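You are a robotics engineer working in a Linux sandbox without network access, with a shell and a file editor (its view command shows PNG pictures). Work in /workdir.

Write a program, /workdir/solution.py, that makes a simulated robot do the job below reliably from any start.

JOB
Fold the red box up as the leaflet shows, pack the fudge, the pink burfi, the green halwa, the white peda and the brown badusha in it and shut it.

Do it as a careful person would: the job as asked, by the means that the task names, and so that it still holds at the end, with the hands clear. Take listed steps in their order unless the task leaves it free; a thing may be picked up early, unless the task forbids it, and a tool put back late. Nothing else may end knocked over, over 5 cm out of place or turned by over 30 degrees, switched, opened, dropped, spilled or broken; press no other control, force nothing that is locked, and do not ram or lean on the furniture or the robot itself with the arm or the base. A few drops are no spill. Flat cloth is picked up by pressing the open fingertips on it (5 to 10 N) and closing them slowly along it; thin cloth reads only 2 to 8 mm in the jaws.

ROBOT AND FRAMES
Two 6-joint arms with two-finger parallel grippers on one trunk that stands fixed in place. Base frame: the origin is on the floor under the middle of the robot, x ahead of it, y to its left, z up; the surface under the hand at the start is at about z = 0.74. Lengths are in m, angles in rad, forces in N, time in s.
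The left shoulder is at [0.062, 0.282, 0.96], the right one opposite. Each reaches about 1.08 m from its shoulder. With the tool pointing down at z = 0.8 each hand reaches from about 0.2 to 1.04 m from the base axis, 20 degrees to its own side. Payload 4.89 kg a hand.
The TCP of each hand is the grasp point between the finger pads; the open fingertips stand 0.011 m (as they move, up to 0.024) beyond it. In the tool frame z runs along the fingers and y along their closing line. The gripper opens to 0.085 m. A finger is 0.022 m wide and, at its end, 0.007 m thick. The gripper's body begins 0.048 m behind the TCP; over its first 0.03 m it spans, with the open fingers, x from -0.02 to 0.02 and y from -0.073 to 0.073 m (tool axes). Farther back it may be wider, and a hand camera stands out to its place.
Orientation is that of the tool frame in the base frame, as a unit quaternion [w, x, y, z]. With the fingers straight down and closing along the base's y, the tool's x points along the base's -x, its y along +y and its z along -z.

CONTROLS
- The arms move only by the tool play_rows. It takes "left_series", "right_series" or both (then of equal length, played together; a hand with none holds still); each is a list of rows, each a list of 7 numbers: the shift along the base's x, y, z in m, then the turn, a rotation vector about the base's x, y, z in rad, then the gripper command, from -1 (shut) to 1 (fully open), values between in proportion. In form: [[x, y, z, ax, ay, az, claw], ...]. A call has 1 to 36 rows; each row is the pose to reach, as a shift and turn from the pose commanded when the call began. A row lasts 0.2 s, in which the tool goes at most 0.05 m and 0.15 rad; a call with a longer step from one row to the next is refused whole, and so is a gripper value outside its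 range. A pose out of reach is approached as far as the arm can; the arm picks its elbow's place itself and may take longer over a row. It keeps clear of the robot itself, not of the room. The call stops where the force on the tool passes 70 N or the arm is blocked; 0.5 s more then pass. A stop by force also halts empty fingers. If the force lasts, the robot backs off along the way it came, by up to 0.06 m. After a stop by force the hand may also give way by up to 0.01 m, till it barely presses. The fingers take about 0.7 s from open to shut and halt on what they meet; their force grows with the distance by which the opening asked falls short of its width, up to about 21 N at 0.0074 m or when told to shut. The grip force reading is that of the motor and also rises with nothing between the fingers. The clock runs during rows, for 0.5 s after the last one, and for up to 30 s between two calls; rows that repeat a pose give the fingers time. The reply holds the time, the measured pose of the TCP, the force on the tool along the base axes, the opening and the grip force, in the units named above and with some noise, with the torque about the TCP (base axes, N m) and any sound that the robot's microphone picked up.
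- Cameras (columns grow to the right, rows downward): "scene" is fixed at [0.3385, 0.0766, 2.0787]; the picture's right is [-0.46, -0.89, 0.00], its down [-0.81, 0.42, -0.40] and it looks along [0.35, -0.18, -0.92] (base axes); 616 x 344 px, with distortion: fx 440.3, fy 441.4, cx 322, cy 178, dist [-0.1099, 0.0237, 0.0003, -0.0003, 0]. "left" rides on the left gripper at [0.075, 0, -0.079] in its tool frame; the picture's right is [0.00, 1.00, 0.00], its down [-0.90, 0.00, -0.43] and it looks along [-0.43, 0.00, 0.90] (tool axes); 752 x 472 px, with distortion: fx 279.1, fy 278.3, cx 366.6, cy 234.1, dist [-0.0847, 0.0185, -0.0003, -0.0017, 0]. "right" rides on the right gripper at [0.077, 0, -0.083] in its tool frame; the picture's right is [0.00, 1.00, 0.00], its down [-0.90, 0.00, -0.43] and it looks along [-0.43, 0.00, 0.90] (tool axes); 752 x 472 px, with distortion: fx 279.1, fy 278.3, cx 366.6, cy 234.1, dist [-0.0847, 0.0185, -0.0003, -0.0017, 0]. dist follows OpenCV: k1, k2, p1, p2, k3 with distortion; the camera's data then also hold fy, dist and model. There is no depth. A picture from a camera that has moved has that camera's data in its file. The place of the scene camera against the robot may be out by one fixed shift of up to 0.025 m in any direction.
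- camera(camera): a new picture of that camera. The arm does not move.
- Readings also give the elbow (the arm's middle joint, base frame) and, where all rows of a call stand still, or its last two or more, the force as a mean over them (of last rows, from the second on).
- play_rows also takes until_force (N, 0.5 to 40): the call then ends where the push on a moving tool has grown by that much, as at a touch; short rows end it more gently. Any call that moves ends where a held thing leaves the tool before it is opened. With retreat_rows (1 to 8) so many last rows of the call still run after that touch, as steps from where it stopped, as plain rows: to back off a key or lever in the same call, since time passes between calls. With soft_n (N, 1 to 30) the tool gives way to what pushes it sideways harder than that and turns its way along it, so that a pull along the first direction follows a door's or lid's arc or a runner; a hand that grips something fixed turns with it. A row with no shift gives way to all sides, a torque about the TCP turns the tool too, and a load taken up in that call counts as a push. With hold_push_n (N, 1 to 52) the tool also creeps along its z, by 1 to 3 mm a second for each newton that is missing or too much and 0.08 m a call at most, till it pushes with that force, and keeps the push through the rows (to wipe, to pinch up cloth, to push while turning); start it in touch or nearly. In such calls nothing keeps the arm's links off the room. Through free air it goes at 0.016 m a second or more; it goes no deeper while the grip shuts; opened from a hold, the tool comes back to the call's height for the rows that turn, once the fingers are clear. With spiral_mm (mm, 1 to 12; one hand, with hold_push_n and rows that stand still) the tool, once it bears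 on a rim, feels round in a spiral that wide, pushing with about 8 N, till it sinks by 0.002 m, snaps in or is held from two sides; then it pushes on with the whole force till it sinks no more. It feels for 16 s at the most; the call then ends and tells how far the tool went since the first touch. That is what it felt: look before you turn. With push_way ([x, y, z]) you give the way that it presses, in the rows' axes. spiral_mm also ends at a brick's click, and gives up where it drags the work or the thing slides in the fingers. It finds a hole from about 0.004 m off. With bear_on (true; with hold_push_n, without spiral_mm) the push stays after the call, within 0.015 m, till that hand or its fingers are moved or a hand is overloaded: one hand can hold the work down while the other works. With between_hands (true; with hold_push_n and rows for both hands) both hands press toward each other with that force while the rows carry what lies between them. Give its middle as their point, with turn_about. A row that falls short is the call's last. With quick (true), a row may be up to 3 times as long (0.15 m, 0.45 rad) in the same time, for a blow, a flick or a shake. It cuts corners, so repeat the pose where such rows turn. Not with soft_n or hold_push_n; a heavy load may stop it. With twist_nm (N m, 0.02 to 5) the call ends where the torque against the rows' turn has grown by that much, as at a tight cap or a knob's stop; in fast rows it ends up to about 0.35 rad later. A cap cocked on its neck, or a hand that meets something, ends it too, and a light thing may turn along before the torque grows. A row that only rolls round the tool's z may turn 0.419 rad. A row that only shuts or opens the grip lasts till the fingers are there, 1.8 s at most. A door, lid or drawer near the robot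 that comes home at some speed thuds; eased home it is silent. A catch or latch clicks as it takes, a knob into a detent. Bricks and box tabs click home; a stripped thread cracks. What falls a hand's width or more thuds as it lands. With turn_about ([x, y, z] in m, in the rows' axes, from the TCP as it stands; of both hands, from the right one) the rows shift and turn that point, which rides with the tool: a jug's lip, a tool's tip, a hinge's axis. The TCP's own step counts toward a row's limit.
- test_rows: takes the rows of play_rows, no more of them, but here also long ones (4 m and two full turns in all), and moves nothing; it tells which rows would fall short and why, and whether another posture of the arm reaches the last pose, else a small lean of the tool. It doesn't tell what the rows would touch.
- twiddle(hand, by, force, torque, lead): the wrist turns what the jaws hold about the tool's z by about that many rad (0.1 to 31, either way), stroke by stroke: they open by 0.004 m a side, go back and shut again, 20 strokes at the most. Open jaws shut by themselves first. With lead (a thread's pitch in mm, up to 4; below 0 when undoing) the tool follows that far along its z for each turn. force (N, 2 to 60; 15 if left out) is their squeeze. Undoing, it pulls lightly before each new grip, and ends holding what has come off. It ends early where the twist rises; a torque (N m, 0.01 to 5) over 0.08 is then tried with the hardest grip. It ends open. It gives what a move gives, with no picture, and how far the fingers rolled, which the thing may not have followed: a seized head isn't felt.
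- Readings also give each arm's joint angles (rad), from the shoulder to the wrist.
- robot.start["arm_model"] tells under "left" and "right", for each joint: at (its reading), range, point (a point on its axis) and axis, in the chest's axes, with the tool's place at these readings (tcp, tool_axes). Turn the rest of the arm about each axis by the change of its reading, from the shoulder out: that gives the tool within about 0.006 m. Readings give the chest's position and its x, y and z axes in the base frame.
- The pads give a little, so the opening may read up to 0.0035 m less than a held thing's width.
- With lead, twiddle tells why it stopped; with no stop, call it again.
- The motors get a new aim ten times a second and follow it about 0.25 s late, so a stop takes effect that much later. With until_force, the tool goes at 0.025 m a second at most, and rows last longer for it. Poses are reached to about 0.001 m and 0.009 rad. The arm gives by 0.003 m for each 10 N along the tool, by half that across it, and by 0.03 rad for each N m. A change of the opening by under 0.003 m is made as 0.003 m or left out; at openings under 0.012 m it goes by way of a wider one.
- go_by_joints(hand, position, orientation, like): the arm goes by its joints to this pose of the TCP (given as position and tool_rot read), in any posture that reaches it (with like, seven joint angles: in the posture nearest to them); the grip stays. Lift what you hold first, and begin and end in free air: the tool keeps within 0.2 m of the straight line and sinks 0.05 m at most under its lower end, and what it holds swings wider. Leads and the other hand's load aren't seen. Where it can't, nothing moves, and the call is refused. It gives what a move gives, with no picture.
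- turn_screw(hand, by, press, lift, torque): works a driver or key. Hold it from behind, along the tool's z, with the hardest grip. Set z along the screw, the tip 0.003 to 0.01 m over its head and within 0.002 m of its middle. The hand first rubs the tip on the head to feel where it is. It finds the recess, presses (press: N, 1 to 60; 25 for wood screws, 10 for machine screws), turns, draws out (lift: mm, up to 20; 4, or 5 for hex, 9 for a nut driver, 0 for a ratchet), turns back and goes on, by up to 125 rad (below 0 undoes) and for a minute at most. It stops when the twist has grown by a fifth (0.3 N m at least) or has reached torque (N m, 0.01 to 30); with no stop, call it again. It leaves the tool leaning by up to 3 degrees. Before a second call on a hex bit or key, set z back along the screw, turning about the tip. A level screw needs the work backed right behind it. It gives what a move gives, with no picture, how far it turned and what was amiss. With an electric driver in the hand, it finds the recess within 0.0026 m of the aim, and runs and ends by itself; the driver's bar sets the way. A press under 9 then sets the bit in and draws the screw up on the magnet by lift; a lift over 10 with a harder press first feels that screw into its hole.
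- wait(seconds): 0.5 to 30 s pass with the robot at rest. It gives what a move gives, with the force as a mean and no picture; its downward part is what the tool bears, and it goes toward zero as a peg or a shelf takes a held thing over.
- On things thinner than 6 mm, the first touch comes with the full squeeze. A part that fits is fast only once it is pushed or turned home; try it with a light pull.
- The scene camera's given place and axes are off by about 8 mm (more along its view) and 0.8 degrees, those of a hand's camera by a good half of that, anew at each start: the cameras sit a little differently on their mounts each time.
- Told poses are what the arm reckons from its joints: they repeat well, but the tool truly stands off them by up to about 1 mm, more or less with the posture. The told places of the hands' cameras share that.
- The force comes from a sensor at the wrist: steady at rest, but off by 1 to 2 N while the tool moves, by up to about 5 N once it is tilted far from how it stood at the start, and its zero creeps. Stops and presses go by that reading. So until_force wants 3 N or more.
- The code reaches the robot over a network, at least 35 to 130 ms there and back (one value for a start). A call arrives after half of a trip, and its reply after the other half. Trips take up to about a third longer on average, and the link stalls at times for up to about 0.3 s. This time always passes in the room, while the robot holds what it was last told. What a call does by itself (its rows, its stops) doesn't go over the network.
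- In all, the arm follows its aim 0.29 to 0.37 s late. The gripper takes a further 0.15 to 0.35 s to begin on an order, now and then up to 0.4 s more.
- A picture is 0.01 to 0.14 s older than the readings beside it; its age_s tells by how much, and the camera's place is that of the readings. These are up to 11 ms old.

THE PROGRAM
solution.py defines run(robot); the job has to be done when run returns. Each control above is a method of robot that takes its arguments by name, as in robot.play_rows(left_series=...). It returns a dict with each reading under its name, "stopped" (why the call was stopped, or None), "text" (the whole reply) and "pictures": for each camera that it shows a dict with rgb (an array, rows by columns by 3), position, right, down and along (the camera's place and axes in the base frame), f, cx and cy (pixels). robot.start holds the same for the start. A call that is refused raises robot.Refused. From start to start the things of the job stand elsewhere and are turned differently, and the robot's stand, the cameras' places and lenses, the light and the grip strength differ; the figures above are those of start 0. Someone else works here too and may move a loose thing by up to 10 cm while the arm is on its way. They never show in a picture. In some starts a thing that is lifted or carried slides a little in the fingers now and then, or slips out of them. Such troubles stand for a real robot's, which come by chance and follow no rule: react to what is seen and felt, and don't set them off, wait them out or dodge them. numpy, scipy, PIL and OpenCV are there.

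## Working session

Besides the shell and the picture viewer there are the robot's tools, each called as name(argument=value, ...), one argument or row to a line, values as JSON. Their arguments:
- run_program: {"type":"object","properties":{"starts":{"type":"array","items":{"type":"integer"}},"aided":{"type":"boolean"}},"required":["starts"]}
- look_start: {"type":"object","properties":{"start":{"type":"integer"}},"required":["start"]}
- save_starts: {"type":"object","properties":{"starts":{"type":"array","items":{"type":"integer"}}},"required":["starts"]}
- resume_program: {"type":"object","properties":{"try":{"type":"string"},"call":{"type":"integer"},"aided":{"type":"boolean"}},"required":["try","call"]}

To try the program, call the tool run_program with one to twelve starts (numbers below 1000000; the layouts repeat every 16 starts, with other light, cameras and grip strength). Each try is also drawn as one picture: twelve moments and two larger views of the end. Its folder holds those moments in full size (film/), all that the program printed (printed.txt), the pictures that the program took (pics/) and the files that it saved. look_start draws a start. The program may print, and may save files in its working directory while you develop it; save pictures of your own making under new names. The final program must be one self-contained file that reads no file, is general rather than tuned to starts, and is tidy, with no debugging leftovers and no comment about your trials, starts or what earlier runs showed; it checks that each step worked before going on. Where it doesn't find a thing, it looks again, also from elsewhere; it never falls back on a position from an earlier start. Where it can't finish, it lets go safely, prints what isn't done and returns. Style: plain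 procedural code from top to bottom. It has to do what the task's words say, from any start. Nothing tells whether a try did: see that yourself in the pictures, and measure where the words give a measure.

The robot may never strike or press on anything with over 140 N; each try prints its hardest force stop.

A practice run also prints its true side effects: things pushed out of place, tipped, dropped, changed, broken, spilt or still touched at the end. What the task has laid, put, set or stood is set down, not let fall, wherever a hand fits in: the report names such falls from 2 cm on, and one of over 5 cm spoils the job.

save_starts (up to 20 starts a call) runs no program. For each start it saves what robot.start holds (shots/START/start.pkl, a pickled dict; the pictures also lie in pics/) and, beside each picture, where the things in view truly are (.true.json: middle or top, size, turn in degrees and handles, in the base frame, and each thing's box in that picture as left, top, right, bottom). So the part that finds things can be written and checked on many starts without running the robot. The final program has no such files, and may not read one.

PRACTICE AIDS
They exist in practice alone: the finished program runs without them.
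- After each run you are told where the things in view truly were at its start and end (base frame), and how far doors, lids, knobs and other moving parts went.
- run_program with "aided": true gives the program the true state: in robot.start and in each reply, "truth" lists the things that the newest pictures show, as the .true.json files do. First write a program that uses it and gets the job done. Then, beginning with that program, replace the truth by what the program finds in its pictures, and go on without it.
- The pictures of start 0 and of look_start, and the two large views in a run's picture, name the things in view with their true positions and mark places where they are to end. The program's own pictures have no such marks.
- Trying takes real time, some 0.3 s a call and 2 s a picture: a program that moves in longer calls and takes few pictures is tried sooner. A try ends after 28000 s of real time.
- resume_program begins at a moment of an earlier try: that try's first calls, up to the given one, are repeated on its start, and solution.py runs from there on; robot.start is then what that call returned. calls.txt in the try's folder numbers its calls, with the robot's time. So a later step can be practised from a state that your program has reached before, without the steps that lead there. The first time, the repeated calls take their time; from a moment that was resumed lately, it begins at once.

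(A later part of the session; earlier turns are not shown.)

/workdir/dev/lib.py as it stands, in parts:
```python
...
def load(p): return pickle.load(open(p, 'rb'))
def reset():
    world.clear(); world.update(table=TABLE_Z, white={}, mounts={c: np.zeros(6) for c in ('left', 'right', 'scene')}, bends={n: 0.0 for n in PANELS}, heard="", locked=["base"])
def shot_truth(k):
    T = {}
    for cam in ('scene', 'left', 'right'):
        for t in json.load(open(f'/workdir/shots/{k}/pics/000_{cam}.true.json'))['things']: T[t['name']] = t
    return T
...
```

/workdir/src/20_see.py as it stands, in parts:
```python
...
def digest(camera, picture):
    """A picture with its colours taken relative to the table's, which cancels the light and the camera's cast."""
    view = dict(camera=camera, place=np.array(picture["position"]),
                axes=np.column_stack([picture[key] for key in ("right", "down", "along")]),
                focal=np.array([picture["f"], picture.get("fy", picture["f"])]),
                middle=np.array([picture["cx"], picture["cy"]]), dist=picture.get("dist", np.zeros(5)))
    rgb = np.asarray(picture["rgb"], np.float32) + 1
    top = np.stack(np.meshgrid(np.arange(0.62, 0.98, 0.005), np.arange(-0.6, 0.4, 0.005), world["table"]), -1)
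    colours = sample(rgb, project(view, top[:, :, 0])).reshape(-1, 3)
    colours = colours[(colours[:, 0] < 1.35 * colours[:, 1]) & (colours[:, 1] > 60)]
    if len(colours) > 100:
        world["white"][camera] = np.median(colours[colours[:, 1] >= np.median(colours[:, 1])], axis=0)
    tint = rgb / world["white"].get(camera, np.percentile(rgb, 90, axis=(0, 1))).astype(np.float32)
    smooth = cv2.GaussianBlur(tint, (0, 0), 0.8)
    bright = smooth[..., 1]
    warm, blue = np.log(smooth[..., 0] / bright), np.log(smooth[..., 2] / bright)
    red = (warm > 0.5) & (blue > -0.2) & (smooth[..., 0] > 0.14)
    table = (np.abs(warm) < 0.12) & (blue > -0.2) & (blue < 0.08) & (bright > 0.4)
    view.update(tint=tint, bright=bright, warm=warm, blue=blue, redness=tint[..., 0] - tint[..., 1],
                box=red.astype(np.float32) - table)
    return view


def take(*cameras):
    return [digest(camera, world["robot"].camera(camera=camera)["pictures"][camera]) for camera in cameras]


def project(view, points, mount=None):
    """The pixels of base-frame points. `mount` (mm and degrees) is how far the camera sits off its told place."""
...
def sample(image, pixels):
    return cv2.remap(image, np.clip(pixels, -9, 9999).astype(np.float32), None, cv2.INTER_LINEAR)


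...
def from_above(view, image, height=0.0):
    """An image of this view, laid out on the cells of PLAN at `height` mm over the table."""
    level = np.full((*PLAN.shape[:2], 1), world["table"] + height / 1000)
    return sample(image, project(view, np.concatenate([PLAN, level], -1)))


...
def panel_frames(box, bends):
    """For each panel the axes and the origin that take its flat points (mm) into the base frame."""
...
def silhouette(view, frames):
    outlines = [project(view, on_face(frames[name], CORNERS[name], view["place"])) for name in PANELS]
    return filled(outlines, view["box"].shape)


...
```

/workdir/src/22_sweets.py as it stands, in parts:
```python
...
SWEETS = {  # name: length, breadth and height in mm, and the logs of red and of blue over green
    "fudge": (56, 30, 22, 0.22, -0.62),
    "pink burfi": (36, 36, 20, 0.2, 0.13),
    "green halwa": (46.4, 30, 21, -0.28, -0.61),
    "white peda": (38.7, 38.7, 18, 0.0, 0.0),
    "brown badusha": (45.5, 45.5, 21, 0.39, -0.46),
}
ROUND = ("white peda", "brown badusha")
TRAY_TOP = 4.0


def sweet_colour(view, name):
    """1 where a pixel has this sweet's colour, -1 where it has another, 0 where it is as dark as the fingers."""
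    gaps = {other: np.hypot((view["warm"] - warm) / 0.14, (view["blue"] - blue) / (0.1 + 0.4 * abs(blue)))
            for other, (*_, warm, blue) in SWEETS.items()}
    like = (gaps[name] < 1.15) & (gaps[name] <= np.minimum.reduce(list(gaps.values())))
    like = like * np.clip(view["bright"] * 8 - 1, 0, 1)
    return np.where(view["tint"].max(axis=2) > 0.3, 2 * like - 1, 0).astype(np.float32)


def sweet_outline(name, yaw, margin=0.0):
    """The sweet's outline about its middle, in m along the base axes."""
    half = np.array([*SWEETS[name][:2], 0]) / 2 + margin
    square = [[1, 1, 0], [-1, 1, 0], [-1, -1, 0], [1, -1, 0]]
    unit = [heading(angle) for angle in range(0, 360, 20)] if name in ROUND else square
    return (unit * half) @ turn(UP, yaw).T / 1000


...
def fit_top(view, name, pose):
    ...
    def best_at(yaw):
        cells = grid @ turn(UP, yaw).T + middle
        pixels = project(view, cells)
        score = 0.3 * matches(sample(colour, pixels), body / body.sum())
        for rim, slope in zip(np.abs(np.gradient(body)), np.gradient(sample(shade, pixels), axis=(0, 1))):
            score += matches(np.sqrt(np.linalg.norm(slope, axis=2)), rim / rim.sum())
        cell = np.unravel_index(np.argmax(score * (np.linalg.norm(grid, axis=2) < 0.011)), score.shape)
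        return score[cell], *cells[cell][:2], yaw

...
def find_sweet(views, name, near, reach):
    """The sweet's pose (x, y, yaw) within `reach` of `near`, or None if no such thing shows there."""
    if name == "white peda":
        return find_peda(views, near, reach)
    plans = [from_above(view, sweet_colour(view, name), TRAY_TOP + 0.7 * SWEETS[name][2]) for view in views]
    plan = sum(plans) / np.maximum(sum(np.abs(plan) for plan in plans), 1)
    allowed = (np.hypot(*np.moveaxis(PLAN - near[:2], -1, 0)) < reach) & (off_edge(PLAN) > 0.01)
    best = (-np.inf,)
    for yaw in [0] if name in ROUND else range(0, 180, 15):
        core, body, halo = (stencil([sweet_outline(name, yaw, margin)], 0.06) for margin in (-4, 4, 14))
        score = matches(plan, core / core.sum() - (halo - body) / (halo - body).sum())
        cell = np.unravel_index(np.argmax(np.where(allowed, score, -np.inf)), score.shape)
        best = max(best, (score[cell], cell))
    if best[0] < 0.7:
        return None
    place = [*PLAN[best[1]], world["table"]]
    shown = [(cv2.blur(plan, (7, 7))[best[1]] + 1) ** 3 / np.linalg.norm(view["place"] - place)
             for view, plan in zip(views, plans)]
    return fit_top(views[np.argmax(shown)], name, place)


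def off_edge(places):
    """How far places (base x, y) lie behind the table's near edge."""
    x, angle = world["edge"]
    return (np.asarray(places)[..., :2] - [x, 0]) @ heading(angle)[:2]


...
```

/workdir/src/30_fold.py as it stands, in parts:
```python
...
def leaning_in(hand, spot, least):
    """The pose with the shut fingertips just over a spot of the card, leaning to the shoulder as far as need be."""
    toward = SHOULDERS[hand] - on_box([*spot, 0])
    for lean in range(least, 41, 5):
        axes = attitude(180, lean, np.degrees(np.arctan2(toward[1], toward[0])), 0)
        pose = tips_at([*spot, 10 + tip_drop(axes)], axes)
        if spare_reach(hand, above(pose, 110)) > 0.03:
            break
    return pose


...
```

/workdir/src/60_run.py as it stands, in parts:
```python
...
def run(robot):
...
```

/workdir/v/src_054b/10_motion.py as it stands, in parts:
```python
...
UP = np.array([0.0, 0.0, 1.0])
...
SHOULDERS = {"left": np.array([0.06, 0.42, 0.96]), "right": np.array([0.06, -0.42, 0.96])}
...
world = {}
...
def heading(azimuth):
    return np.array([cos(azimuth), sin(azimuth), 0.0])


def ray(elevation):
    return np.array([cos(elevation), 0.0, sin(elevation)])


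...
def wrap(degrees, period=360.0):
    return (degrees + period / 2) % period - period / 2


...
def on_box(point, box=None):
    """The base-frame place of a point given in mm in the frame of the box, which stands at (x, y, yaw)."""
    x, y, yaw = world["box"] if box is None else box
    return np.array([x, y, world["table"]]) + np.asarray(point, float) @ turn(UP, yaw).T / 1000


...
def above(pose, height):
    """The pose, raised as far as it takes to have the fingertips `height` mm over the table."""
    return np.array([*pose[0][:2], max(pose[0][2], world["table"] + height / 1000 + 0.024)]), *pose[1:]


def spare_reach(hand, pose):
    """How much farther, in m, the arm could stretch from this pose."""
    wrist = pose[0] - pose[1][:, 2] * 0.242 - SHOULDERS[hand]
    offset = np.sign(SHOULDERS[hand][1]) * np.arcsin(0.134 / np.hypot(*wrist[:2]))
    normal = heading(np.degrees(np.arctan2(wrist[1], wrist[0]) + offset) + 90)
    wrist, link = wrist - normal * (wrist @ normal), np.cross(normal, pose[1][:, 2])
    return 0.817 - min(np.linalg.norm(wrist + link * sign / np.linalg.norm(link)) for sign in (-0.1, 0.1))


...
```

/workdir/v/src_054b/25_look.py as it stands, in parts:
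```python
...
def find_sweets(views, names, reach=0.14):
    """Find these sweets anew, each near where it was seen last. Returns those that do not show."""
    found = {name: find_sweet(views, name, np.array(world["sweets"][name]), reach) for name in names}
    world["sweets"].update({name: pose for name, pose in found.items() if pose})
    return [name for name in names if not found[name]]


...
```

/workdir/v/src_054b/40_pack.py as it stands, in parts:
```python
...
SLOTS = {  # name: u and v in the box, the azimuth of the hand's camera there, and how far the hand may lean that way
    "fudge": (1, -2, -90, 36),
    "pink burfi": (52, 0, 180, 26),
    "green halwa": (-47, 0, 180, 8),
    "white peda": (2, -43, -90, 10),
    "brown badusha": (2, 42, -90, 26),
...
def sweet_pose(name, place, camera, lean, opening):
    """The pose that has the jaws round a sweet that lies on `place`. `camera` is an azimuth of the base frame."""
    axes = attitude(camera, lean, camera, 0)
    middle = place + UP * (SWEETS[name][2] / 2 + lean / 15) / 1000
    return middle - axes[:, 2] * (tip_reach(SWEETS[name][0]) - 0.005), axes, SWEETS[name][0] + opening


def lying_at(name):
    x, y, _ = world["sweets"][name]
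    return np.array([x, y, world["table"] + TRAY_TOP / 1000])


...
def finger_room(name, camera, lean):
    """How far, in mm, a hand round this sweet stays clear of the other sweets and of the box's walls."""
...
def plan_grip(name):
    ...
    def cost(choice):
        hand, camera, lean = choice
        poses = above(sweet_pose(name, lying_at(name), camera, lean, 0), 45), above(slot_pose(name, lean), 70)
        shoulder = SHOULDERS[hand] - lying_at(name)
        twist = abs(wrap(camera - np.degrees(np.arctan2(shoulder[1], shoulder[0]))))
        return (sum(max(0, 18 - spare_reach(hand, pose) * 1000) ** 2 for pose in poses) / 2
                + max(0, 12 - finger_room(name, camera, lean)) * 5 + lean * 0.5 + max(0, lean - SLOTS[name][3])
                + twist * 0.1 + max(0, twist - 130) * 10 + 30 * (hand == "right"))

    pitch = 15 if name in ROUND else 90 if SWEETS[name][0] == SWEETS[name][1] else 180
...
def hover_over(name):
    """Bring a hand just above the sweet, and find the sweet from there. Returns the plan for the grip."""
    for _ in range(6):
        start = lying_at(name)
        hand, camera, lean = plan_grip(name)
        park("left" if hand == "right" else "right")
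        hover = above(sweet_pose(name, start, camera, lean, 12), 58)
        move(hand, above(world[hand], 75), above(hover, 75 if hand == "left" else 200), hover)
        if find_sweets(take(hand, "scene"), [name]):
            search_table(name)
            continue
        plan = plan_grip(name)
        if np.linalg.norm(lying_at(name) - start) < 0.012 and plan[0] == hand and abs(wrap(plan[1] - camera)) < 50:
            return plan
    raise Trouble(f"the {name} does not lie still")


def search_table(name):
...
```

View /workdir/v/a.png

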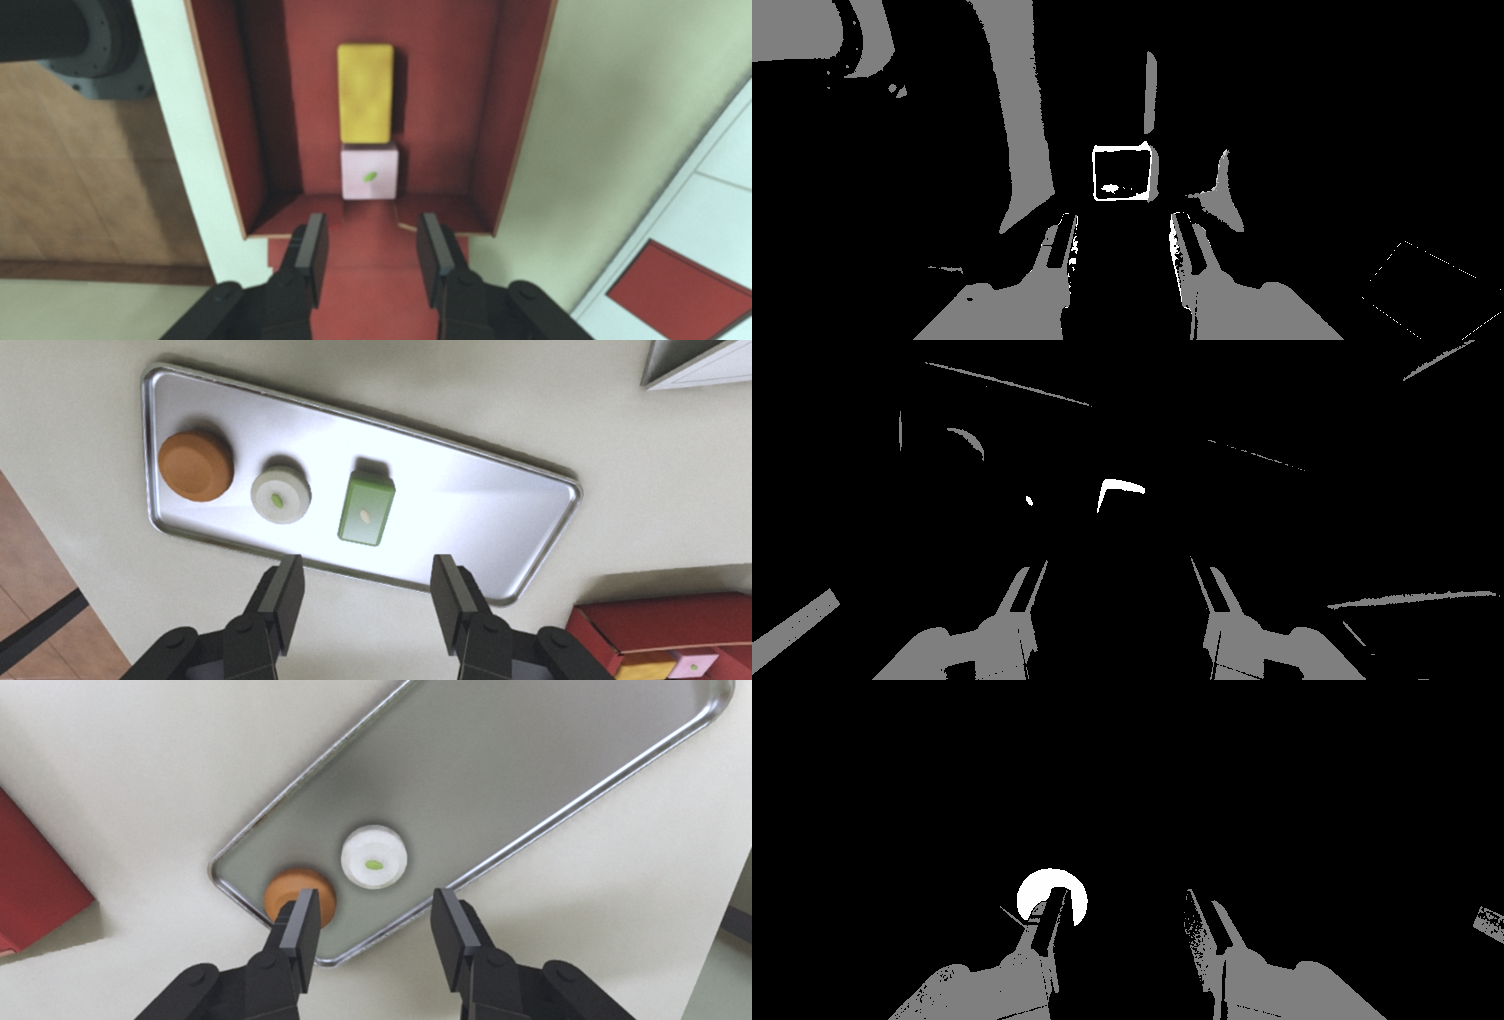

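```bash
cd /workdir && cat > v/t21.py <<'E'
exec(open('/workdir/dev/lib.py').read())
from multiprocessing import Pool
def one(run):
    out={c:[] for c in ('left','right','scene')}; ws=sorted(glob.glob(run+'/w*.pkl'))
    for f in sorted(glob.glob(run+'/c*.pkl')):
        n=int(f[-7:-4]); c=load(f)
        later=[x for x in ws if int(x[-7:-4])>=n]
        if not later: continue
        world.clear(); world.update(load(later[0]))
        cam='scene' if c['pic']['rgb'].shape[1]<700 else 'left' if np.linalg.norm(np.array(c['pic']['position'])-c['reply']['left_position'])<.125 else 'right'
        v=digest(cam,c['pic']); old=world['white'][cam]
        top=np.stack(np.meshgrid(np.arange(0.5,1.0,0.005),np.arange(-0.6,0.4,0.005),.74),-1)[:,:,0]
        px=project(v,top); col=sample(np.float32(c['pic']['rgb'])+1,px)
        sil=sample(cv2.dilate(silhouette(v,panel_frames(world['box'],world['bends'])),np.ones((15,15))),px)
        d=np.min(np.linalg.norm(top[::1,::1,None,:2]-world['tray'][-5:],axis=3),axis=2)
        col=col[(sil==0)&(off_edge(top)>.01)&(off_edge(top)<.33)&(d>.08)]
        col=col[(col[:,0]<1.35*col[:,1])&(col[:,1]>60)]
        new=np.median(col[col[:,1]>=np.median(col[:,1])],axis=0) if len(col)>50 else np.full(3,np.nan)
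        out[cam].append([old[1],np.log(old[0]/old[1]),np.log(old[2]/old[1]),new[1],np.log(new[0]/new[1]),np.log(new[2]/new[1])])
    s=''
    for cam in ('left',):
        a=np.array(out[cam]); s+=run[5:]+' '+cam+' '+' | '.join(('%.0f..%.0f' if i%3==0 else '%.2f..%.2f')%(np.nanmin(a[:,i]),np.nanmax(a[:,i])) for i in range(6))+' first %.0f %.2f %.2f'%tuple(a[0,:3])
    return s
if __name__=='__main__':
    print('\n'.join(Pool(4).map(one,sorted(glob.glob('runs/05[45]_*')))))
E
python3 v/t21.py
```

```text
054_start19 left 188..255 | 0.00..0.07 | -0.14..-0.10 | 192..255 | 0.00..0.05 | -0.14..-0.08 first 221 0.03 -0.10
054_start21 left 164..225 | 0.05..0.08 | -0.18..-0.14 | 164..225 | 0.05..0.06 | -0.18..-0.15 first 196 0.05 -0.16
054_start22 left 128..182 | 0.08..0.10 | -0.20..-0.13 | 105..186 | 0.07..0.10 | -0.20..-0.13 first 160 0.08 -0.13
054_start23 left 122..195 | 0.04..0.18 | -0.22..-0.13 | 138..195 | 0.03..0.07 | -0.19..-0.13 first 177 0.04 -0.13
054_start24 left 158..209 | 0.07..0.09 | -0.20..-0.17 | 164..222 | 0.07..0.09 | -0.20..-0.16 first 196 0.08 -0.17
054_start25 left 152..211 | 0.09..0.11 | -0.19..-0.14 | 147..211 | 0.09..0.11 | -0.20..-0.14 first 193 0.09 -0.15
055_start26 left 143..202 | 0.04..0.09 | -0.19..-0.12 | 151..202 | 0.04..0.06 | -0.18..-0.12 first 190 0.05 -0.13
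055_start27 left 173..216 | 0.05..0.07 | -0.15..-0.12 | 167..220 | 0.05..0.06 | -0.16..-0.12 first 199 0.05 -0.13
055_start28 left 144..198 | 0.05..0.19 | -0.23..-0.11 | 151..203 | 0.05..0.07 | -0.24..-0.19 first 185 0.05 -0.20
055_start29 left 138..188 | 0.08..0.17 | -0.20..-0.15 | 148..188 | 0.08..0.10 | -0.19..-0.15 first 181 0.08 -0.16
055_start30 left 143..201 | 0.00..0.05 | -0.19..-0.13 | 146..206 | 0.00..0.02 | -0.18..-0.13 first 201 0.00 -0.14
055_start31 left 158..219 | 0.05..0.08 | -0.24..-0.16 | 154..229 | 0.05..0.07 | -0.24..-0.17 first 187 0.06 -0.18
```

```bash
cd /workdir && python3 - <<'E'
def sub(f, a, b):
    f = 'src/' + f; s = open(f).read(); assert s.count(a) == 1, (f, a, s.count(a)); open(f, 'w').write(s.replace(a, b))
sub('20_see.py', '''    if len(colours) > 100:
''', '''    if camera in world["white"]:
        colours = colours[np.ptp(np.log(colours / world["white"][camera]), axis=1) < 0.12]
    if len(colours) > 100:
''')
E
cat > v/t22.py <<'E'
# top colours of sweets in hand pictures
exec(open('/workdir/dev/lib.py').read())
from multiprocessing import Pool
def one(run):
    k=int(run.split('start')[1]); T=shot_truth(k%16); out=[]; ws=sorted(glob.glob(run+'/w*.pkl')); white=None
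    for f in sorted(glob.glob(run+'/c*.pkl')):
        n=int(f[-7:-4]); c=load(f)
        if c['pic']['rgb'].shape[1]<700: continue
        w=load(([x for x in ws if int(x[-7:-4])<=n] or ws[:1])[-1]); world.clear(); world.update(w)
        white=white or load(ws[0])['white']; world['white']=white
        cam='left' if np.linalg.norm(np.array(c['pic']['position'])-c['reply']['left_position'])<.125 else 'right'
        v=digest(cam,c['pic'])
        for t in c['truth'] or []:
            if t['name'] not in SWEETS: continue
            name=t['name']; pts=np.array(t['centre'])+sweet_outline(name,t['yaw'],-7)+UP*SWEETS[name][2]/2000
            px=project(v,pts)
            if px.min()<5 or (px.max(0)>[745,465]).any(): continue
            g=[sample(v[key],px[None]).ravel() for key in ('warm','blue','bright')]
            if np.ptp(g[2])>.25 or g[2].min()<.3: continue
            out.append((run[5:],n,name,*map(np.median,g),np.linalg.norm(v['place']-t['centre']),(v['place']-t['centre'])[2]))
    return out
if __name__=='__main__':
    R=sum(Pool(4).map(one,sorted(glob.glob('runs/05[45]_*')+glob.glob('runs/04[56]_*'))),[]); pickle.dump(R,open('v/cols.pkl','wb'))
    im=np.full((800,900,3),255,np.uint8); C={'fudge':(0,170,220),'pink burfi':(200,100,255),'green halwa':(0,160,0),'white peda':(120,120,120),'brown badusha':(0,60,150)}
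    P=lambda w,b:(int(400+w*600),int(200-b*500))
    for x in np.arange(-1.2,1,.2): cv2.line(im,P(x,1),P(x,-2),(225,)*3); cv2.line(im,P(-1,x),P(1,x),(225,)*3); cv2.putText(im,'%.1f'%x,P(x,.35),0,.4,(0,0,0)); cv2.putText(im,'%.1f'%x,P(-.65,x),0,.4,(0,0,0))
    for r in R:
        if r[7]/r[6]>.6: cv2.circle(im,P(r[3],r[4]),3 if r[6]<.22 else 1,C[r[2]],-1)
    for n,(*_,w,b) in SWEETS.items(): cv2.ellipse(im,P(w,b),(int(.14*1.15*600),int((.1+.4*abs(b))*1.15*500)),0,0,360,C[n])
    cv2.imwrite('v/a.png',im)
E
python3 v/t22.py
```

```text
(no output)
```

View /workdir/v/a.png

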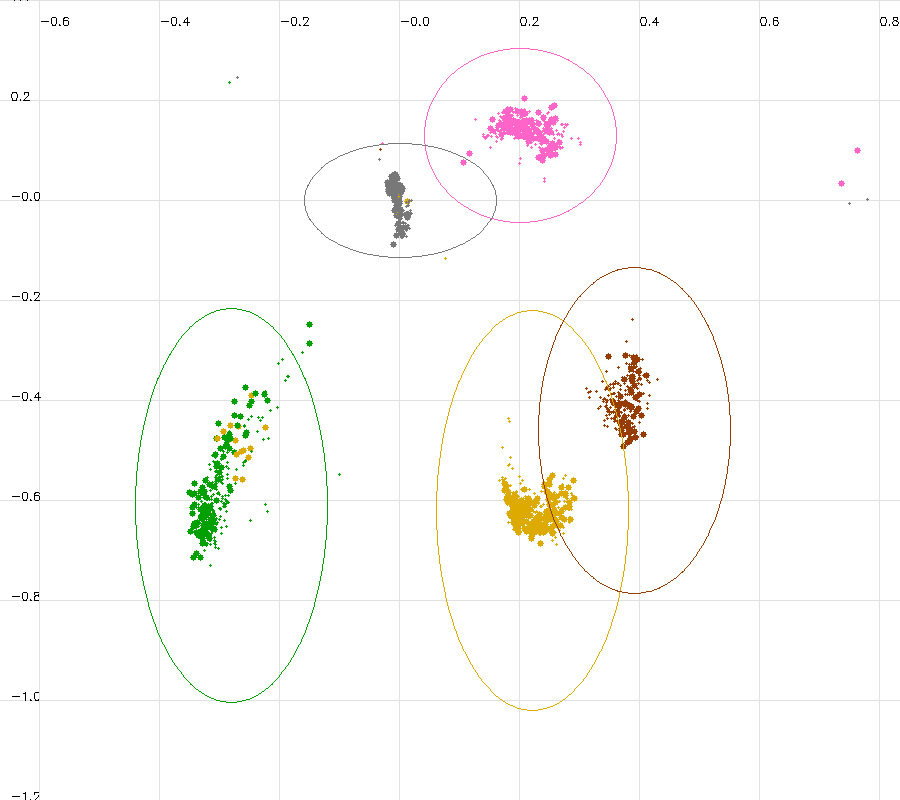

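```bash
cd /workdir && python3 - <<'E'
def sub(f, a, b):
    f = 'src/' + f; s = open(f).read(); assert s.count(a) == 1, (f, a, s.count(a)); open(f, 'w').write(s.replace(a, b))
sub('22_sweets.py', '''TRAY_TOP = 4.0

''', '''GLOSSY = ("green halwa",)
TRAY_TOP = 4.0


def colour_gap(view, name):
    """How far each pixel's colour lies from this sweet's, which glare may have made paler."""
    shades = np.outer([1, 0.55] if name in GLOSSY else [1], SWEETS[name][3:]).tolist()
    return np.minimum.reduce([np.hypot((view["warm"] - warm) / 0.14, (view["blue"] - blue) / (0.1 + 0.4 * abs(blue)))
                              for warm, blue in shades])

''')
sub('22_sweets.py', '''    gaps = {other: np.hypot((view["warm"] - warm) / 0.14, (view["blue"] - blue) / (0.1 + 0.4 * abs(blue)))
            for other, (*_, warm, blue) in SWEETS.items()}
''', '''    gaps = {other: colour_gap(view, other) for other in SWEETS}
''')
sub('10_motion.py', '''def spare_reach(hand, pose):''', '''def twist(hand, pose):
    """By how many degrees the hand's camera is turned off the side of its shoulder."""
    return wrap(azimuth_of(pose[1][:, 0]) - azimuth_of(SHOULDERS[hand] - pose[0]))


def spare_reach(hand, pose):''')
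sub('10_motion.py', '''def ray(elevation):''', '''def azimuth_of(way):
    return np.degrees(np.arctan2(way[1], way[0]))


def ray(elevation):''')
sub('10_motion.py', '''heading(np.degrees(np.arctan2(wrist[1], wrist[0]) + offset) + 90)''', '''heading(azimuth_of(wrist) + np.degrees(offset) + 90)''')
sub('30_fold.py', '''    toward = SHOULDERS[hand] - on_box([*spot, 0])
''', '''    toward = azimuth_of(SHOULDERS[hand] - on_box([*spot, 0]))
''')
sub('30_fold.py', '''np.degrees(np.arctan2(toward[1], toward[0])), 0)''', '''toward, 0)''')
sub('40_pack.py', '''        shoulder = SHOULDERS[hand] - lying_at(name)
        twist = abs(wrap(camera - np.degrees(np.arctan2(shoulder[1], shoulder[0]))))
        return (sum(max(0, 18 - spare_reach(hand, pose) * 1000) ** 2 for pose in poses) / 2
                + max(0, 12 - finger_room(name, camera, lean)) * 5 + lean * 0.5 + max(0, lean - SLOTS[name][3])
                + twist * 0.1 + max(0, twist - 130) * 10 + 30 * (hand == "right"))
''', '''        now, taking, placing = (twist(hand, pose) for pose in (world[hand], *poses))
        past_stop = max(0, abs(taking) - 130, abs(taking - now) - 170, abs(taking - placing) - 170)
        return (sum(max(0, 18 - spare_reach(hand, pose) * 1000) ** 2 for pose in poses) / 2
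                + max(0, 12 - finger_room(name, camera, lean)) * 5 + lean * 0.5 + max(0, lean - SLOTS[name][3])
                + abs(taking) * 0.1 + abs(taking - now) * 0.04 + past_stop * 10 + 30 * (hand == "right"))
''')
sub('40_pack.py', '''    """Bring a hand just above the sweet, and find the sweet from there. Returns the plan for the grip."""''',
'''    """Bring a hand just above the sweet, and find it and its neighbours from there. Returns the plan for the grip."""''')
sub('40_pack.py', '''        if find_sweets(take(hand, "scene"), [name]):
            search_table(name)
''', '''        beside = [other for other in SWEETS if np.linalg.norm(lying_at(other) - start) < 0.13]
        if name in find_sweets(take(hand, "scene"), beside):
            search_table(name)
''')
E
cat v/t6.py | head -40; python3 v/t15.py 2>&1 | tail -22; python3 v/t20.py '055_start[23][18]'
```

```text
exec(open('/workdir/dev/lib.py').read())
for k in range(16):
    reset(); s = load(f'/workdir/shots/{k}/start.pkl'); T = shot_truth(k)
    views = [digest(c, s['pictures'][c]) for c in ('left', 'right', 'scene')]
    world['box']=pose_of(T['red box']); world['edge']=find_edge(views); ok=note_tray(views); t0=time.time()
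    duties = [("left", tips_at([165, 0, 110], attitude(-90, 25, 220))), ("left", tips_at([0, 45, 70], attitude(-90, 20, -90))),
              ("right", tips_at([240, 135, 110], attitude(-90, 12, 0))), ("right", tips_at([46, 75, 75], attitude(0)))]
    Z=[(-115, 85, 110), (85, 360, 145)]
    p = best_place(duties, Z, np.arange(0.145, 0.08, -0.01), -0.05)
    line='%d %s d%.3f %s c%.0f'%(k, np.array(p), off_edge(p[:2]), [round(spare_reach(h,follow(q,world['box'],p))*1000) for h,q in duties], clearance(p,Z))
    world['box']=p
    for n in SWEETS: world['sweets'][n]=(*T[n]['centre'][:2],T[n]['yaw'])
    for n in SWEETS:
        h,c,l=plan_grip(n); u,v,side,most=SLOTS[n]
        line+=' | %s %d %d (%d %d)'%(h[0],wrap(c),l,1000*spare_reach(h,above(sweet_pose(n,lying_at(n),c,l,0),45)),1000*spare_reach(h,above(sweet_pose(n,on_box([u,v,3]),p[2]+side,min(l,most),0),70)))
        world['sweets'][n]=(*on_box([u,v,0])[:2],p[2]+side+90)
    print(line)
0 True 8/0 7/0 5/86 16/0 16/0 | 1 True 15/83 9/-1 10/-0 12/0 11/0 | 2 True 5/-0 4/-2 5/-1 5/0 5/0 | 3 True 6/0 6/0 3/1 7/0 28/0 | Traceback (most recent call last):
  File "/workdir/v/t15.py", line 5, in <module>
    world['box']=pose_of(T['red box']); world['edge']=find_edge(views); ok=note_tray(views)
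                                                                           ~~~~~~~~~^^^^^^^
  File "<string>", line 703, in note_tray
KeyError: 'sweets'
055_start28 376 fudge 1/0 burfi 1/0 halwa 3/2  peda NONE dusha 2/0 
055_start28 410 burfi 0/0 halwa 2/2  peda NONE dusha 2/0 
055_start28 450 burfi NONE halwa 3/1  peda NONE dusha NONE 
055_start28 453 halwa 2/0  peda 1/0 dusha 0/0 
055_start28 497  peda 2/0 dusha 1/0 
055_start28 531 dusha 1/0 
055_start31 353 fudge 1/0 burfi 3/-10 halwa 9/-10  peda NONE dusha 22/0 
055_start31 356 fudge 1/0 burfi 1/-0 halwa 7/1  peda NONE dusha NONE 
055_start31 390 burfi 0/-1 halwa 1/-2  peda NONE dusha NONE 
055_start31 429 halwa 2/-1  peda 1/0 dusha 1/0 
055_start31 432 halwa 1/-0  peda 1/0 dusha 1/0 
055_start31 435 halwa NONE  peda 1/0 dusha 1/0 
055_start31 444 halwa 1/-0  peda 1/0 dusha 1/0 
055_start31 447 halwa 1/-0  peda 1/0 dusha 0/0 
055_start31 450 halwa 1/0  peda 1/0 dusha 1/0 
055_start31 464 halwa 1/-1  peda 1/0 dusha 1/0 
055_start31 498  peda 1/0 dusha 1/0 
055_start31 509  peda 1/0 dusha 1/0 
055_start31 520  peda 1/0 dusha 1/0 
055_start31 531  peda 1/0 dusha 1/0 
```

```bash
cd /workdir && sed -i 's/heard="", locked=\["base"\])/heard="", locked=["base"], sweets={})/' dev/lib.py && python3 - <<'E'
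def sub(f, a, b):
    f = 'src/' + f; s = open(f).read(); assert s.count(a) == 1, (f, a, s.count(a)); open(f, 'w').write(s.replace(a, b))
sub('22_sweets.py', '''    plans = [from_above(view, sweet_colour(view, name), TRAY_TOP + 0.7 * SWEETS[name][2]) for view in views]
    plan = sum(plans) / np.maximum(sum(np.abs(plan) for plan in plans), 1)
''', '''    plans = [from_above(view, sweet_colour(view, name), TRAY_TOP + 0.7 * SWEETS[name][2]) for view in views]
    weighted = [plan / float(np.sqrt(view["place"][2] - world["table"])) for view, plan in zip(views, plans)]
    plan = sum(weighted) / np.maximum(sum(map(np.abs, weighted)), 0.8)
''')
E
python3 v/t15.py 2>&1 | tail -22; python3 v/t20.py '05[45]_*' > v/o.txt; grep -E "^[0-9a-z_]+ [0-9]+ +[a-z]+ NONE| [0-9][0-9]/| [5-9]/" v/o.txt; cat v/t13.py | head -30; python3 v/sw.py 055_start31 "green halwa" 436
```

```text
0 True 8/0 7/0 5/86 16/0 11/0 | 1 True 15/82 9/-1 10/-0 12/0 11/0 | 2 True 5/-0 4/-2 5/-0 5/0 5/0 | 3 True 6/0 2/1 3/1 7/0 7/0 | 4 True 6/0 5/-1 6/-1 52/0 5/0 | 5 True 12/-1 11/4 6/84 9/0 7/0 | 6 True 6/2 1/-0 3/-2 2/0 2/0 | 7 True 3/2 4/-1 17/74 72/0 5/0 | 8 True 1/-1 2/-0 2/0 2/0 16/0 | 9 True 7/1 8/-0 6/4 10/0 10/0 | 10 True 7/-0 4/1 6/0 10/0 8/0 | 11 True 2/-0 3/-0 3/-0 5/0 5/0 | 12 True 7/1 6/2 7/0 6/0 6/0 | 13 True 2/0 2/0 2/2 2/0 1/0 | 14 True 5/0 4/-0 3/0 3/0 2/0 | 15 True 12/-1 7/-2 8/-2 7/0 8/0 | 054_start22 356 fudge 1/0 burfi 1/-0 halwa 1/0  peda 1/0 dusha 14/0 
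054_start22 468  peda NONE dusha 1/0 
054_start23 359 fudge 1/0 burfi 13/0 halwa 1/-2  peda 1/0 dusha 8/0 
054_start23 432 halwa 5/-4  peda 1/0 dusha NONE 
054_start23 471  peda NONE dusha 1/0 
054_start24 323 fudge 1/-0 burfi 1/-0 halwa 1/-0  peda 2/0 dusha 14/0 
054_start24 435  peda NONE dusha 1/0 
055_start26 352 fudge 2/0 burfi 2/0 halwa 9/-1  peda NONE dusha 4/0 
055_start28 450 burfi NONE halwa 3/1  peda NONE dusha NONE 
055_start30 355 fudge 1/0 burfi 1/-0 halwa 10/0  peda NONE dusha 2/0 
055_start31 353 fudge 1/0 burfi 3/-10 halwa 9/-10  peda NONE dusha 22/0 
055_start31 356 fudge 1/0 burfi 1/-0 halwa 7/1  peda NONE dusha NONE 
exec(open('/workdir/dev/lib.py').read())
from multiprocessing import Pool
cv2.setNumThreads(1)
def one(item):
    d,ks,cams,name,t=item; d='/workdir/runs/'+d
    world.clear(); world.update(load(d+'/w%03d.pkl'%ks[-1]))
    views=[digest(c,load(d+'/c%03d.pkl'%k)['pic']) for c,k in zip(cams,ks)]
    t0=time.process_time(); p=find_sweet(views,name,np.array(t['centre']),0.14 if len(ks)==2 else 0.025)
    if p is None: return (99,99,99,0)
    return ((p[0]-t['centre'][0])*1000,(p[1]-t['centre'][1])*1000,0 if name in ROUND else wrap(p[2]-t['yaw'],90 if 'burfi' in name else 180),time.process_time()-t0)
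S=load('/workdir/v/set.pkl'); R=np.array(Pool(2).map(one,S))
for name in SWEETS:
  for n in (2,3):
    i=[k for k,s in enumerate(S) if s[3]==name and len(s[1])==n]; e=np.hypot(*R[i,:2].T); y=np.abs(R[i,2])
    print(name,n,len(i),'pos',np.percentile(e,[50,90,100]),'yaw',np.percentile(y,[50,90,100]),'t%.2f'%R[i,3].mean(),[(S[k][0],S[k][1][-1]) for k,a,b in zip(i,e,y) if n==2 and (a>3.2 or b>2.2) or a>8][:6])
```

View /workdir/v/a.png

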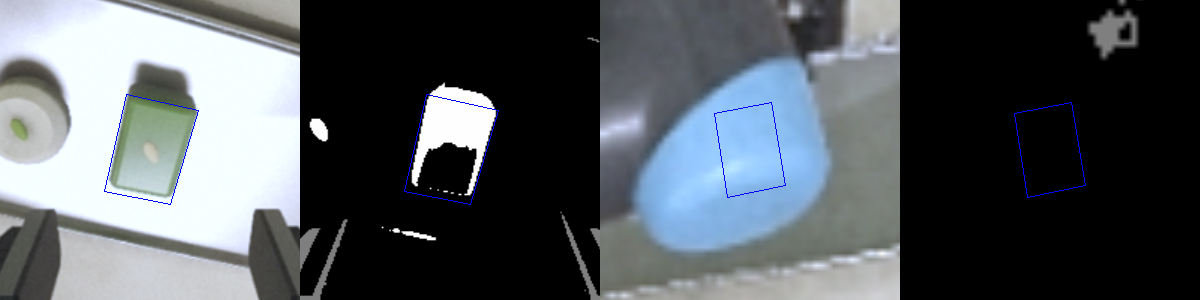

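```bash
cd /workdir && python3 - <<'E'
def sub(f, a, b):
    f = 'src/' + f; s = open(f).read(); assert s.count(a) == 1, (f, a, s.count(a)); open(f, 'w').write(s.replace(a, b))
sub('40_pack.py', '''    for _ in range(6):
        start = lying_at(name)
''', '''    height = 58
    for _ in range(6):
        start = lying_at(name)
''')
sub('40_pack.py', '''        hover = above(sweet_pose(name, start, camera, lean, 12), 58)
''', '''        hover = above(sweet_pose(name, start, camera, lean, 12), height)
''')
sub('40_pack.py', '''            search_table(name)
            continue
''', '''            search_table(name)
            height += 30 * (np.linalg.norm(lying_at(name) - start) < 0.02)
            continue
''')
E
sed -i "s/^    world\['box'\]=p$/    world['box']=p; world['left']=tips_at([-77,0,100],rolling_axes(0,15)); world['right']=tips_at([300,-40,240],attitude(-90))/; s/^        world\['sweets'\]\[n\]=(\*on_box/        world[h]=slot_pose(n,l); world['sweets'][n]=(*on_box/" v/t6.py; python3 v/t6.py; cat v/mkset.py | head -20; python3 v/mkset.py; python3 v/t13.py
```

```text
0 [  0.74  -0.1  -91.  ] d0.145 [60, 98, 98, 113] c-1 | l -169 0 (99 60) | l -176 0 (55 28) | l -170 3 (16 94) | l 158 15 (24 129) | l 158 27 (17 114)
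1 [  0.76  -0.16 -99.5 ] d0.145 [23, 52, 129, 128] c-8 | r 171 36 (20 299) | l 164 24 (16 41) | l 170 12 (23 51) | l 138 0 (24 47) | l 153 12 (134 22)
2 [  0.68  -0.2  -95.5 ] d0.145 [30, 73, 176, 207] c-4 | l -133 0 (127 37) | l -140 6 (130 21) | l -134 0 (97 66) | l -166 0 (83 68) | l 164 6 (82 25)
3 [  0.75  -0.05 -90.  ] d0.145 [85, 121, 85, 90] c48 | l 159 0 (222 82) | l 152 0 (166 51) | l 158 0 (111 107) | l 156 0 (55 115) | l 171 6 (27 69)
4 [  0.73  -0.05 -94.  ] d0.145 [107, 138, 126, 113] c48 | l 143 0 (121 98) | l 136 0 (67 69) | l 142 0 (18 121) | l 155 12 (19 172) | l 155 24 (16 149)
5 [  0.73  -0.05 -91.5 ] d0.145 [103, 138, 114, 111] c-2 | l 159 24 (24 185) | l 152 9 (22 94) | l 158 0 (36 124) | l 156 0 (92 133) | l 156 0 (148 62)
6 [  0.71  -0.05 -93.  ] d0.145 [116, 150, 135, 126] c65 | l -132 0 (97 111) | l -139 0 (74 80) | l -133 0 (38 134) | l -165 3 (22 156) | l -180 12 (23 120)
7 [  0.8   -0.05 -88.  ] d0.145 [40, 75, 21, 37] c125 | l -157 0 (116 37) | l -164 6 (97 23) | l -158 0 (19 62) | l 170 12 (26 108) | l -175 24 (19 86)
8 [  0.64  -0.05 -91.  ] d0.145 [164, 207, 198, 190] c74 | l 118 0 (303 169) | l 111 0 (270 135) | l 117 0 (244 197) | l 145 0 (206 200) | l 160 0 (174 134)
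9 [  0.66  -0.05 -96.  ] d0.145 [163, 197, 209, 183] c48 | l 147 0 (169 157) | l 140 0 (114 127) | l 146 0 (62 180) | l 159 3 (21 203) | l 159 15 (21 178)
10 [  0.74  -0.1  -85.5 ] d0.145 [51, 97, 72, 108] c10 | l -160 27 (22 145) | l -167 12 (23 64) | l -161 0 (25 92) | l 167 0 (66 91) | l 152 0 (113 28)
11 [  0.64  -0.05 -88.5 ] d0.145 [161, 207, 186, 189] c147 | l 165 0 (276 170) | l 158 0 (219 135) | l 164 0 (164 199) | l 162 0 (108 200) | l 177 0 (54 136)
12 [  0.8   -0.05 -90.  ] d0.145 [48, 81, 38, 45] c20 | l -119 0 (90 42) | l -126 3 (112 20) | l -120 0 (130 66) | l 88 0 (141 76) | l 163 3 (172 17)
13 [  0.71  -0.17 -94.5 ] d0.145 [33, 73, 145, 169] c11 | l -144 0 (31 37) | l -151 6 (79 21) | l -145 0 (98 64) | l -177 0 (121 68) | l 153 6 (181 24)
14 [  0.75  -0.11 -91.5 ] d0.145 [42, 80, 90, 108] c-1 | l 82 0 (135 43) | l -105 3 (153 19) | l 81 0 (161 69) | l 109 0 (174 75) | l 169 3 (185 18)
15 [  0.74  -0.05 -85.  ] d0.145 [80, 124, 65, 90] c20 | l -101 0 (60 88) | l -108 0 (70 52) | l 78 0 (64 116) | l 106 0 (66 118) | l -179 0 (53 53)
exec(open('/workdir/dev/lib.py').read())
import re,os
S=[]
for d in sorted(glob.glob('/workdir/runs/04[3-6]_*')+glob.glob('/workdir/runs/05[3-9]_*')+glob.glob('/workdir/runs/0[6-9]*_*')):
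    if not os.path.exists(d+'/log.txt'): continue
    L=open(d+'/log.txt').read().split('\n'); last=0
    for l in L:
        m=re.match(r'(\d+) t\d+ (?!.*CAM)',l)
        if m: last=int(m.group(1))
        m=re.match(r'  SWEET +([a-z ]*?) (err|NONE)[^a-z]*(y[-\d]+\) at\([^)]*\))? *$',l)
        if not m: continue
        name=[n for n in SWEETS if n.endswith(m.group(1))][0]
        ks=[]
        for k in range(last+1,last+4):
            if os.path.exists(d+'/c%03d.pkl'%k):
                ks.append(k)
                if os.path.exists(d+'/w%03d.pkl'%k): break
        if not ks or not os.path.exists(d+'/w%03d.pkl'%ks[-1]): continue
        w=load(d+'/w%03d.pkl'%ks[-1]); cs=[load(d+'/c%03d.pkl'%k) for k in ks]
        t=[t for c in cs for t in c['truth'] or [] if t['name']==name]
260
fudge 2 52 pos [ 1.16  2.79 15.81] yaw [ 0.5  2.  87.5] t0.54 [('045_start20', 379), ('053_start19', 136), ('053_start19', 142), ('053_start19', 291), ('053_start19', 294)]
fudge 3 18 pos [1.87 2.42 3.06] yaw [0.  0.5 0.5] t0.59 []
pink burfi 2 26 pos [ 1.12  2.29 18.93] yaw [0.5 1.  2. ] t0.55 [('046_start17', 419), ('053_start19', 532)]
pink burfi 3 18 pos [  1.02   2.11 140.01] yaw [ 0.5  1.  99. ] t0.57 [('055_start28', 442)]
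green halwa 2 32 pos [1.24 2.01 2.16] yaw [0.5 1.  1.5] t0.56 []
green halwa 3 20 pos [1.22 2.2  6.94] yaw [0.5  1.55 2.5 ] t0.60 []
white peda 2 32 pos [  0.71   2.06 140.01] yaw [ 0.  0. 99.] t0.01 [('054_start22', 469), ('054_start23', 472), ('054_start24', 436)]
white peda 3 20 pos [1.41 2.69 2.83] yaw [0. 0. 0.] t0.00 []
brown badusha 2 26 pos [0.98 1.45 2.09] yaw [0. 0. 0.] t0.17 []
brown badusha 3 16 pos [1.46 2.25 2.97] yaw [0. 0. 0.] t0.21 []
```

```bash
cd /workdir && cat > v/t23.py <<'E'
exec(open('/workdir/dev/lib.py').read())
S=load('/workdir/v/set.pkl'); rows=[]
want=[('045_start20', 379), ('053_start19', 136), ('053_start19', 142), ('053_start19', 291),('046_start17', 419), ('053_start19', 532)]
for d,ks,cams,name,t in S:
    if (d,ks[-1]) not in want: continue
    d='/workdir/runs/'+d
    world.clear(); world.update(load(d+'/w%03d.pkl'%ks[-1]))
    views=[digest(c,load(d+'/c%03d.pkl'%k)['pic']) for c,k in zip(cams,ks)]
    ft=fit_top; seen=[]
    def spy(view,name,pose): seen.append((view['camera'],(np.array(pose[:2])-t['centre'][:2])*1000)); return ft(view,name,pose)
    fit_top=spy; p=find_sweet(views,name,np.array(t['centre']),0.14); fit_top=ft
    print(d[-11:],ks,name,seen,(np.array(p[:2])-t['centre'][:2])*1000,wrap(p[2]-t['yaw'],180),t['tilt'])
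    v=views[0]; px=project(v,sweet_outline(name,p[2])+[p[0],p[1],.744]+UP*SWEETS[name][2]/1000); m=px.mean(0); s=1.2
    M=np.array([[s,0,120-m[0]*s],[0,s,120-m[1]*s]]); row=[]
    for im in (np.clip(v['tint'][:,:,::-1]*200,0,255).astype(np.uint8), cv2.cvtColor(np.uint8(sweet_colour(v,name)*127+127),cv2.COLOR_GRAY2BGR)):
        o=cv2.warpAffine(im,M,(240,240)); cv2.polylines(o,[np.int32((px-m)*s+120)],True,(255,0,0)); row.append(o)
    rows.append(np.vstack(row))
cv2.imwrite('v/a.png',np.hstack(rows))
E
python3 v/t23.py
```

```text
045_start20 [378, 379] fudge [('left', array([-1.,  1.]))] [1.62 2.77] -0.5 0
046_start17 [418, 419] pink burfi [('left', array([-19.,   2.]))] [-18.52   3.94] 2.0 0
053_start19 [135, 136] fudge [('left', array([-11.,  -9.]))] [-13.75  -7.8 ] 87.5 0
053_start19 [141, 142] fudge [('left', array([-3., -1.]))] [-0.37  0.04] -2.5 0
053_start19 [290, 291] fudge [('left', array([-11., -10.]))] [-1.91 -4.14] -2.5 0
053_start19 [531, 532] pink burfi [('left', array([-13.,   4.]))] [-12.05   5.76] -88.5 0
```

View /workdir/v/a.png

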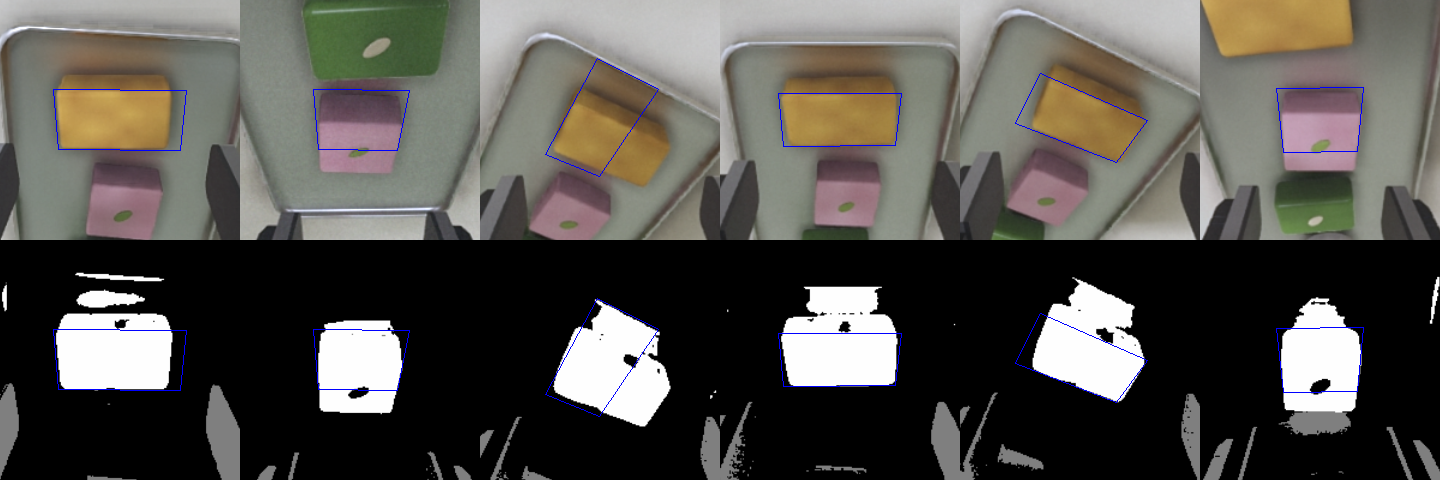

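```bash
cd /workdir && sed -i 's/axis=2) < 0.011)/axis=2) < 0.024)/' src/22_sweets.py && python3 v/t13.py && python3 v/t23.py && python3 v/t20.py '05[45]_*' > v/o.txt; grep -E "^[0-9a-z_]+ [0-9]+ +[a-z]+ NONE| [0-9][0-9]/| [5-9]/" v/o.txt
```

```text
fudge 2 52 pos [1.06 2.15 3.51] yaw [0.5 2.  3.5] t0.52 [('045_start20', 379), ('053_start19', 142), ('053_start19', 291), ('053_start19', 294)]
fudge 3 18 pos [1.87 2.42 3.06] yaw [0.  0.5 0.5] t0.57 []
pink burfi 2 26 pos [1.05 1.72 2.38] yaw [0.5 1.  1. ] t0.54 []
pink burfi 3 18 pos [  1.02   2.11 140.01] yaw [ 0.5  1.  99. ] t0.54 [('055_start28', 442)]
green halwa 2 32 pos [1.24 2.01 2.16] yaw [0.5 1.  1.5] t0.52 []
green halwa 3 20 pos [1.22 2.2  6.94] yaw [0.5  1.55 2.5 ] t0.57 []
white peda 2 32 pos [  0.71   2.06 140.01] yaw [ 0.  0. 99.] t0.01 [('054_start22', 469), ('054_start23', 472), ('054_start24', 436)]
white peda 3 20 pos [1.41 2.69 2.83] yaw [0. 0. 0.] t0.00 []
brown badusha 2 26 pos [0.98 1.45 2.09] yaw [0. 0. 0.] t0.16 []
brown badusha 3 16 pos [1.46 2.25 2.97] yaw [0. 0. 0.] t0.21 []
045_start20 [378, 379] fudge [('left', array([-1.,  1.]))] [1.62 2.77] -0.5 0
046_start17 [418, 419] pink burfi [('left', array([-19.,   2.]))] [-0.13 -0.99] -89.0 0
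053_start19 [135, 136] fudge [('left', array([-11.,  -9.]))] [ 0.13 -0.69] -2.0 0
053_start19 [141, 142] fudge [('left', array([-3., -1.]))] [-0.37  0.04] -2.5 0
053_start19 [290, 291] fudge [('left', array([-11., -10.]))] [-0.56 -1.57] -3.5 0
053_start19 [531, 532] pink burfi [('left', array([-13.,   4.]))] [ 0.21 -1.04] -89.0 0
054_start22 356 fudge 1/0 burfi 1/-0 halwa 1/0  peda 1/0 dusha 14/0 
054_start22 468  peda NONE dusha 1/0 
054_start23 359 fudge 1/0 burfi 1/0 halwa 1/-2  peda 1/0 dusha 13/0 
054_start23 432 halwa 5/-4  peda 1/0 dusha NONE 
054_start23 471  peda NONE dusha 1/0 
054_start24 323 fudge 1/-0 burfi 1/-0 halwa 1/-0  peda 2/0 dusha 14/0 
054_start24 435  peda NONE dusha 1/0 
054_start25 390 burfi 2/0 halwa 18/-9  peda NONE dusha 14/0 
055_start26 352 fudge 2/0 burfi 2/0 halwa 21/2  peda NONE dusha 4/0 
055_start28 450 burfi NONE halwa 3/1  peda NONE dusha NONE 
055_start29 328 fudge 1/-0 burfi 1/0 halwa 9/-0  peda NONE dusha 3/0 
055_start30 355 fudge 1/0 burfi 1/-0 halwa 10/0  peda NONE dusha 2/0 
055_start31 353 fudge 1/0 burfi 2/-2 halwa 17/-11  peda NONE dusha 22/0 
055_start31 356 fudge 1/0 burfi 1/-0 halwa 7/1  peda NONE dusha NONE 
```

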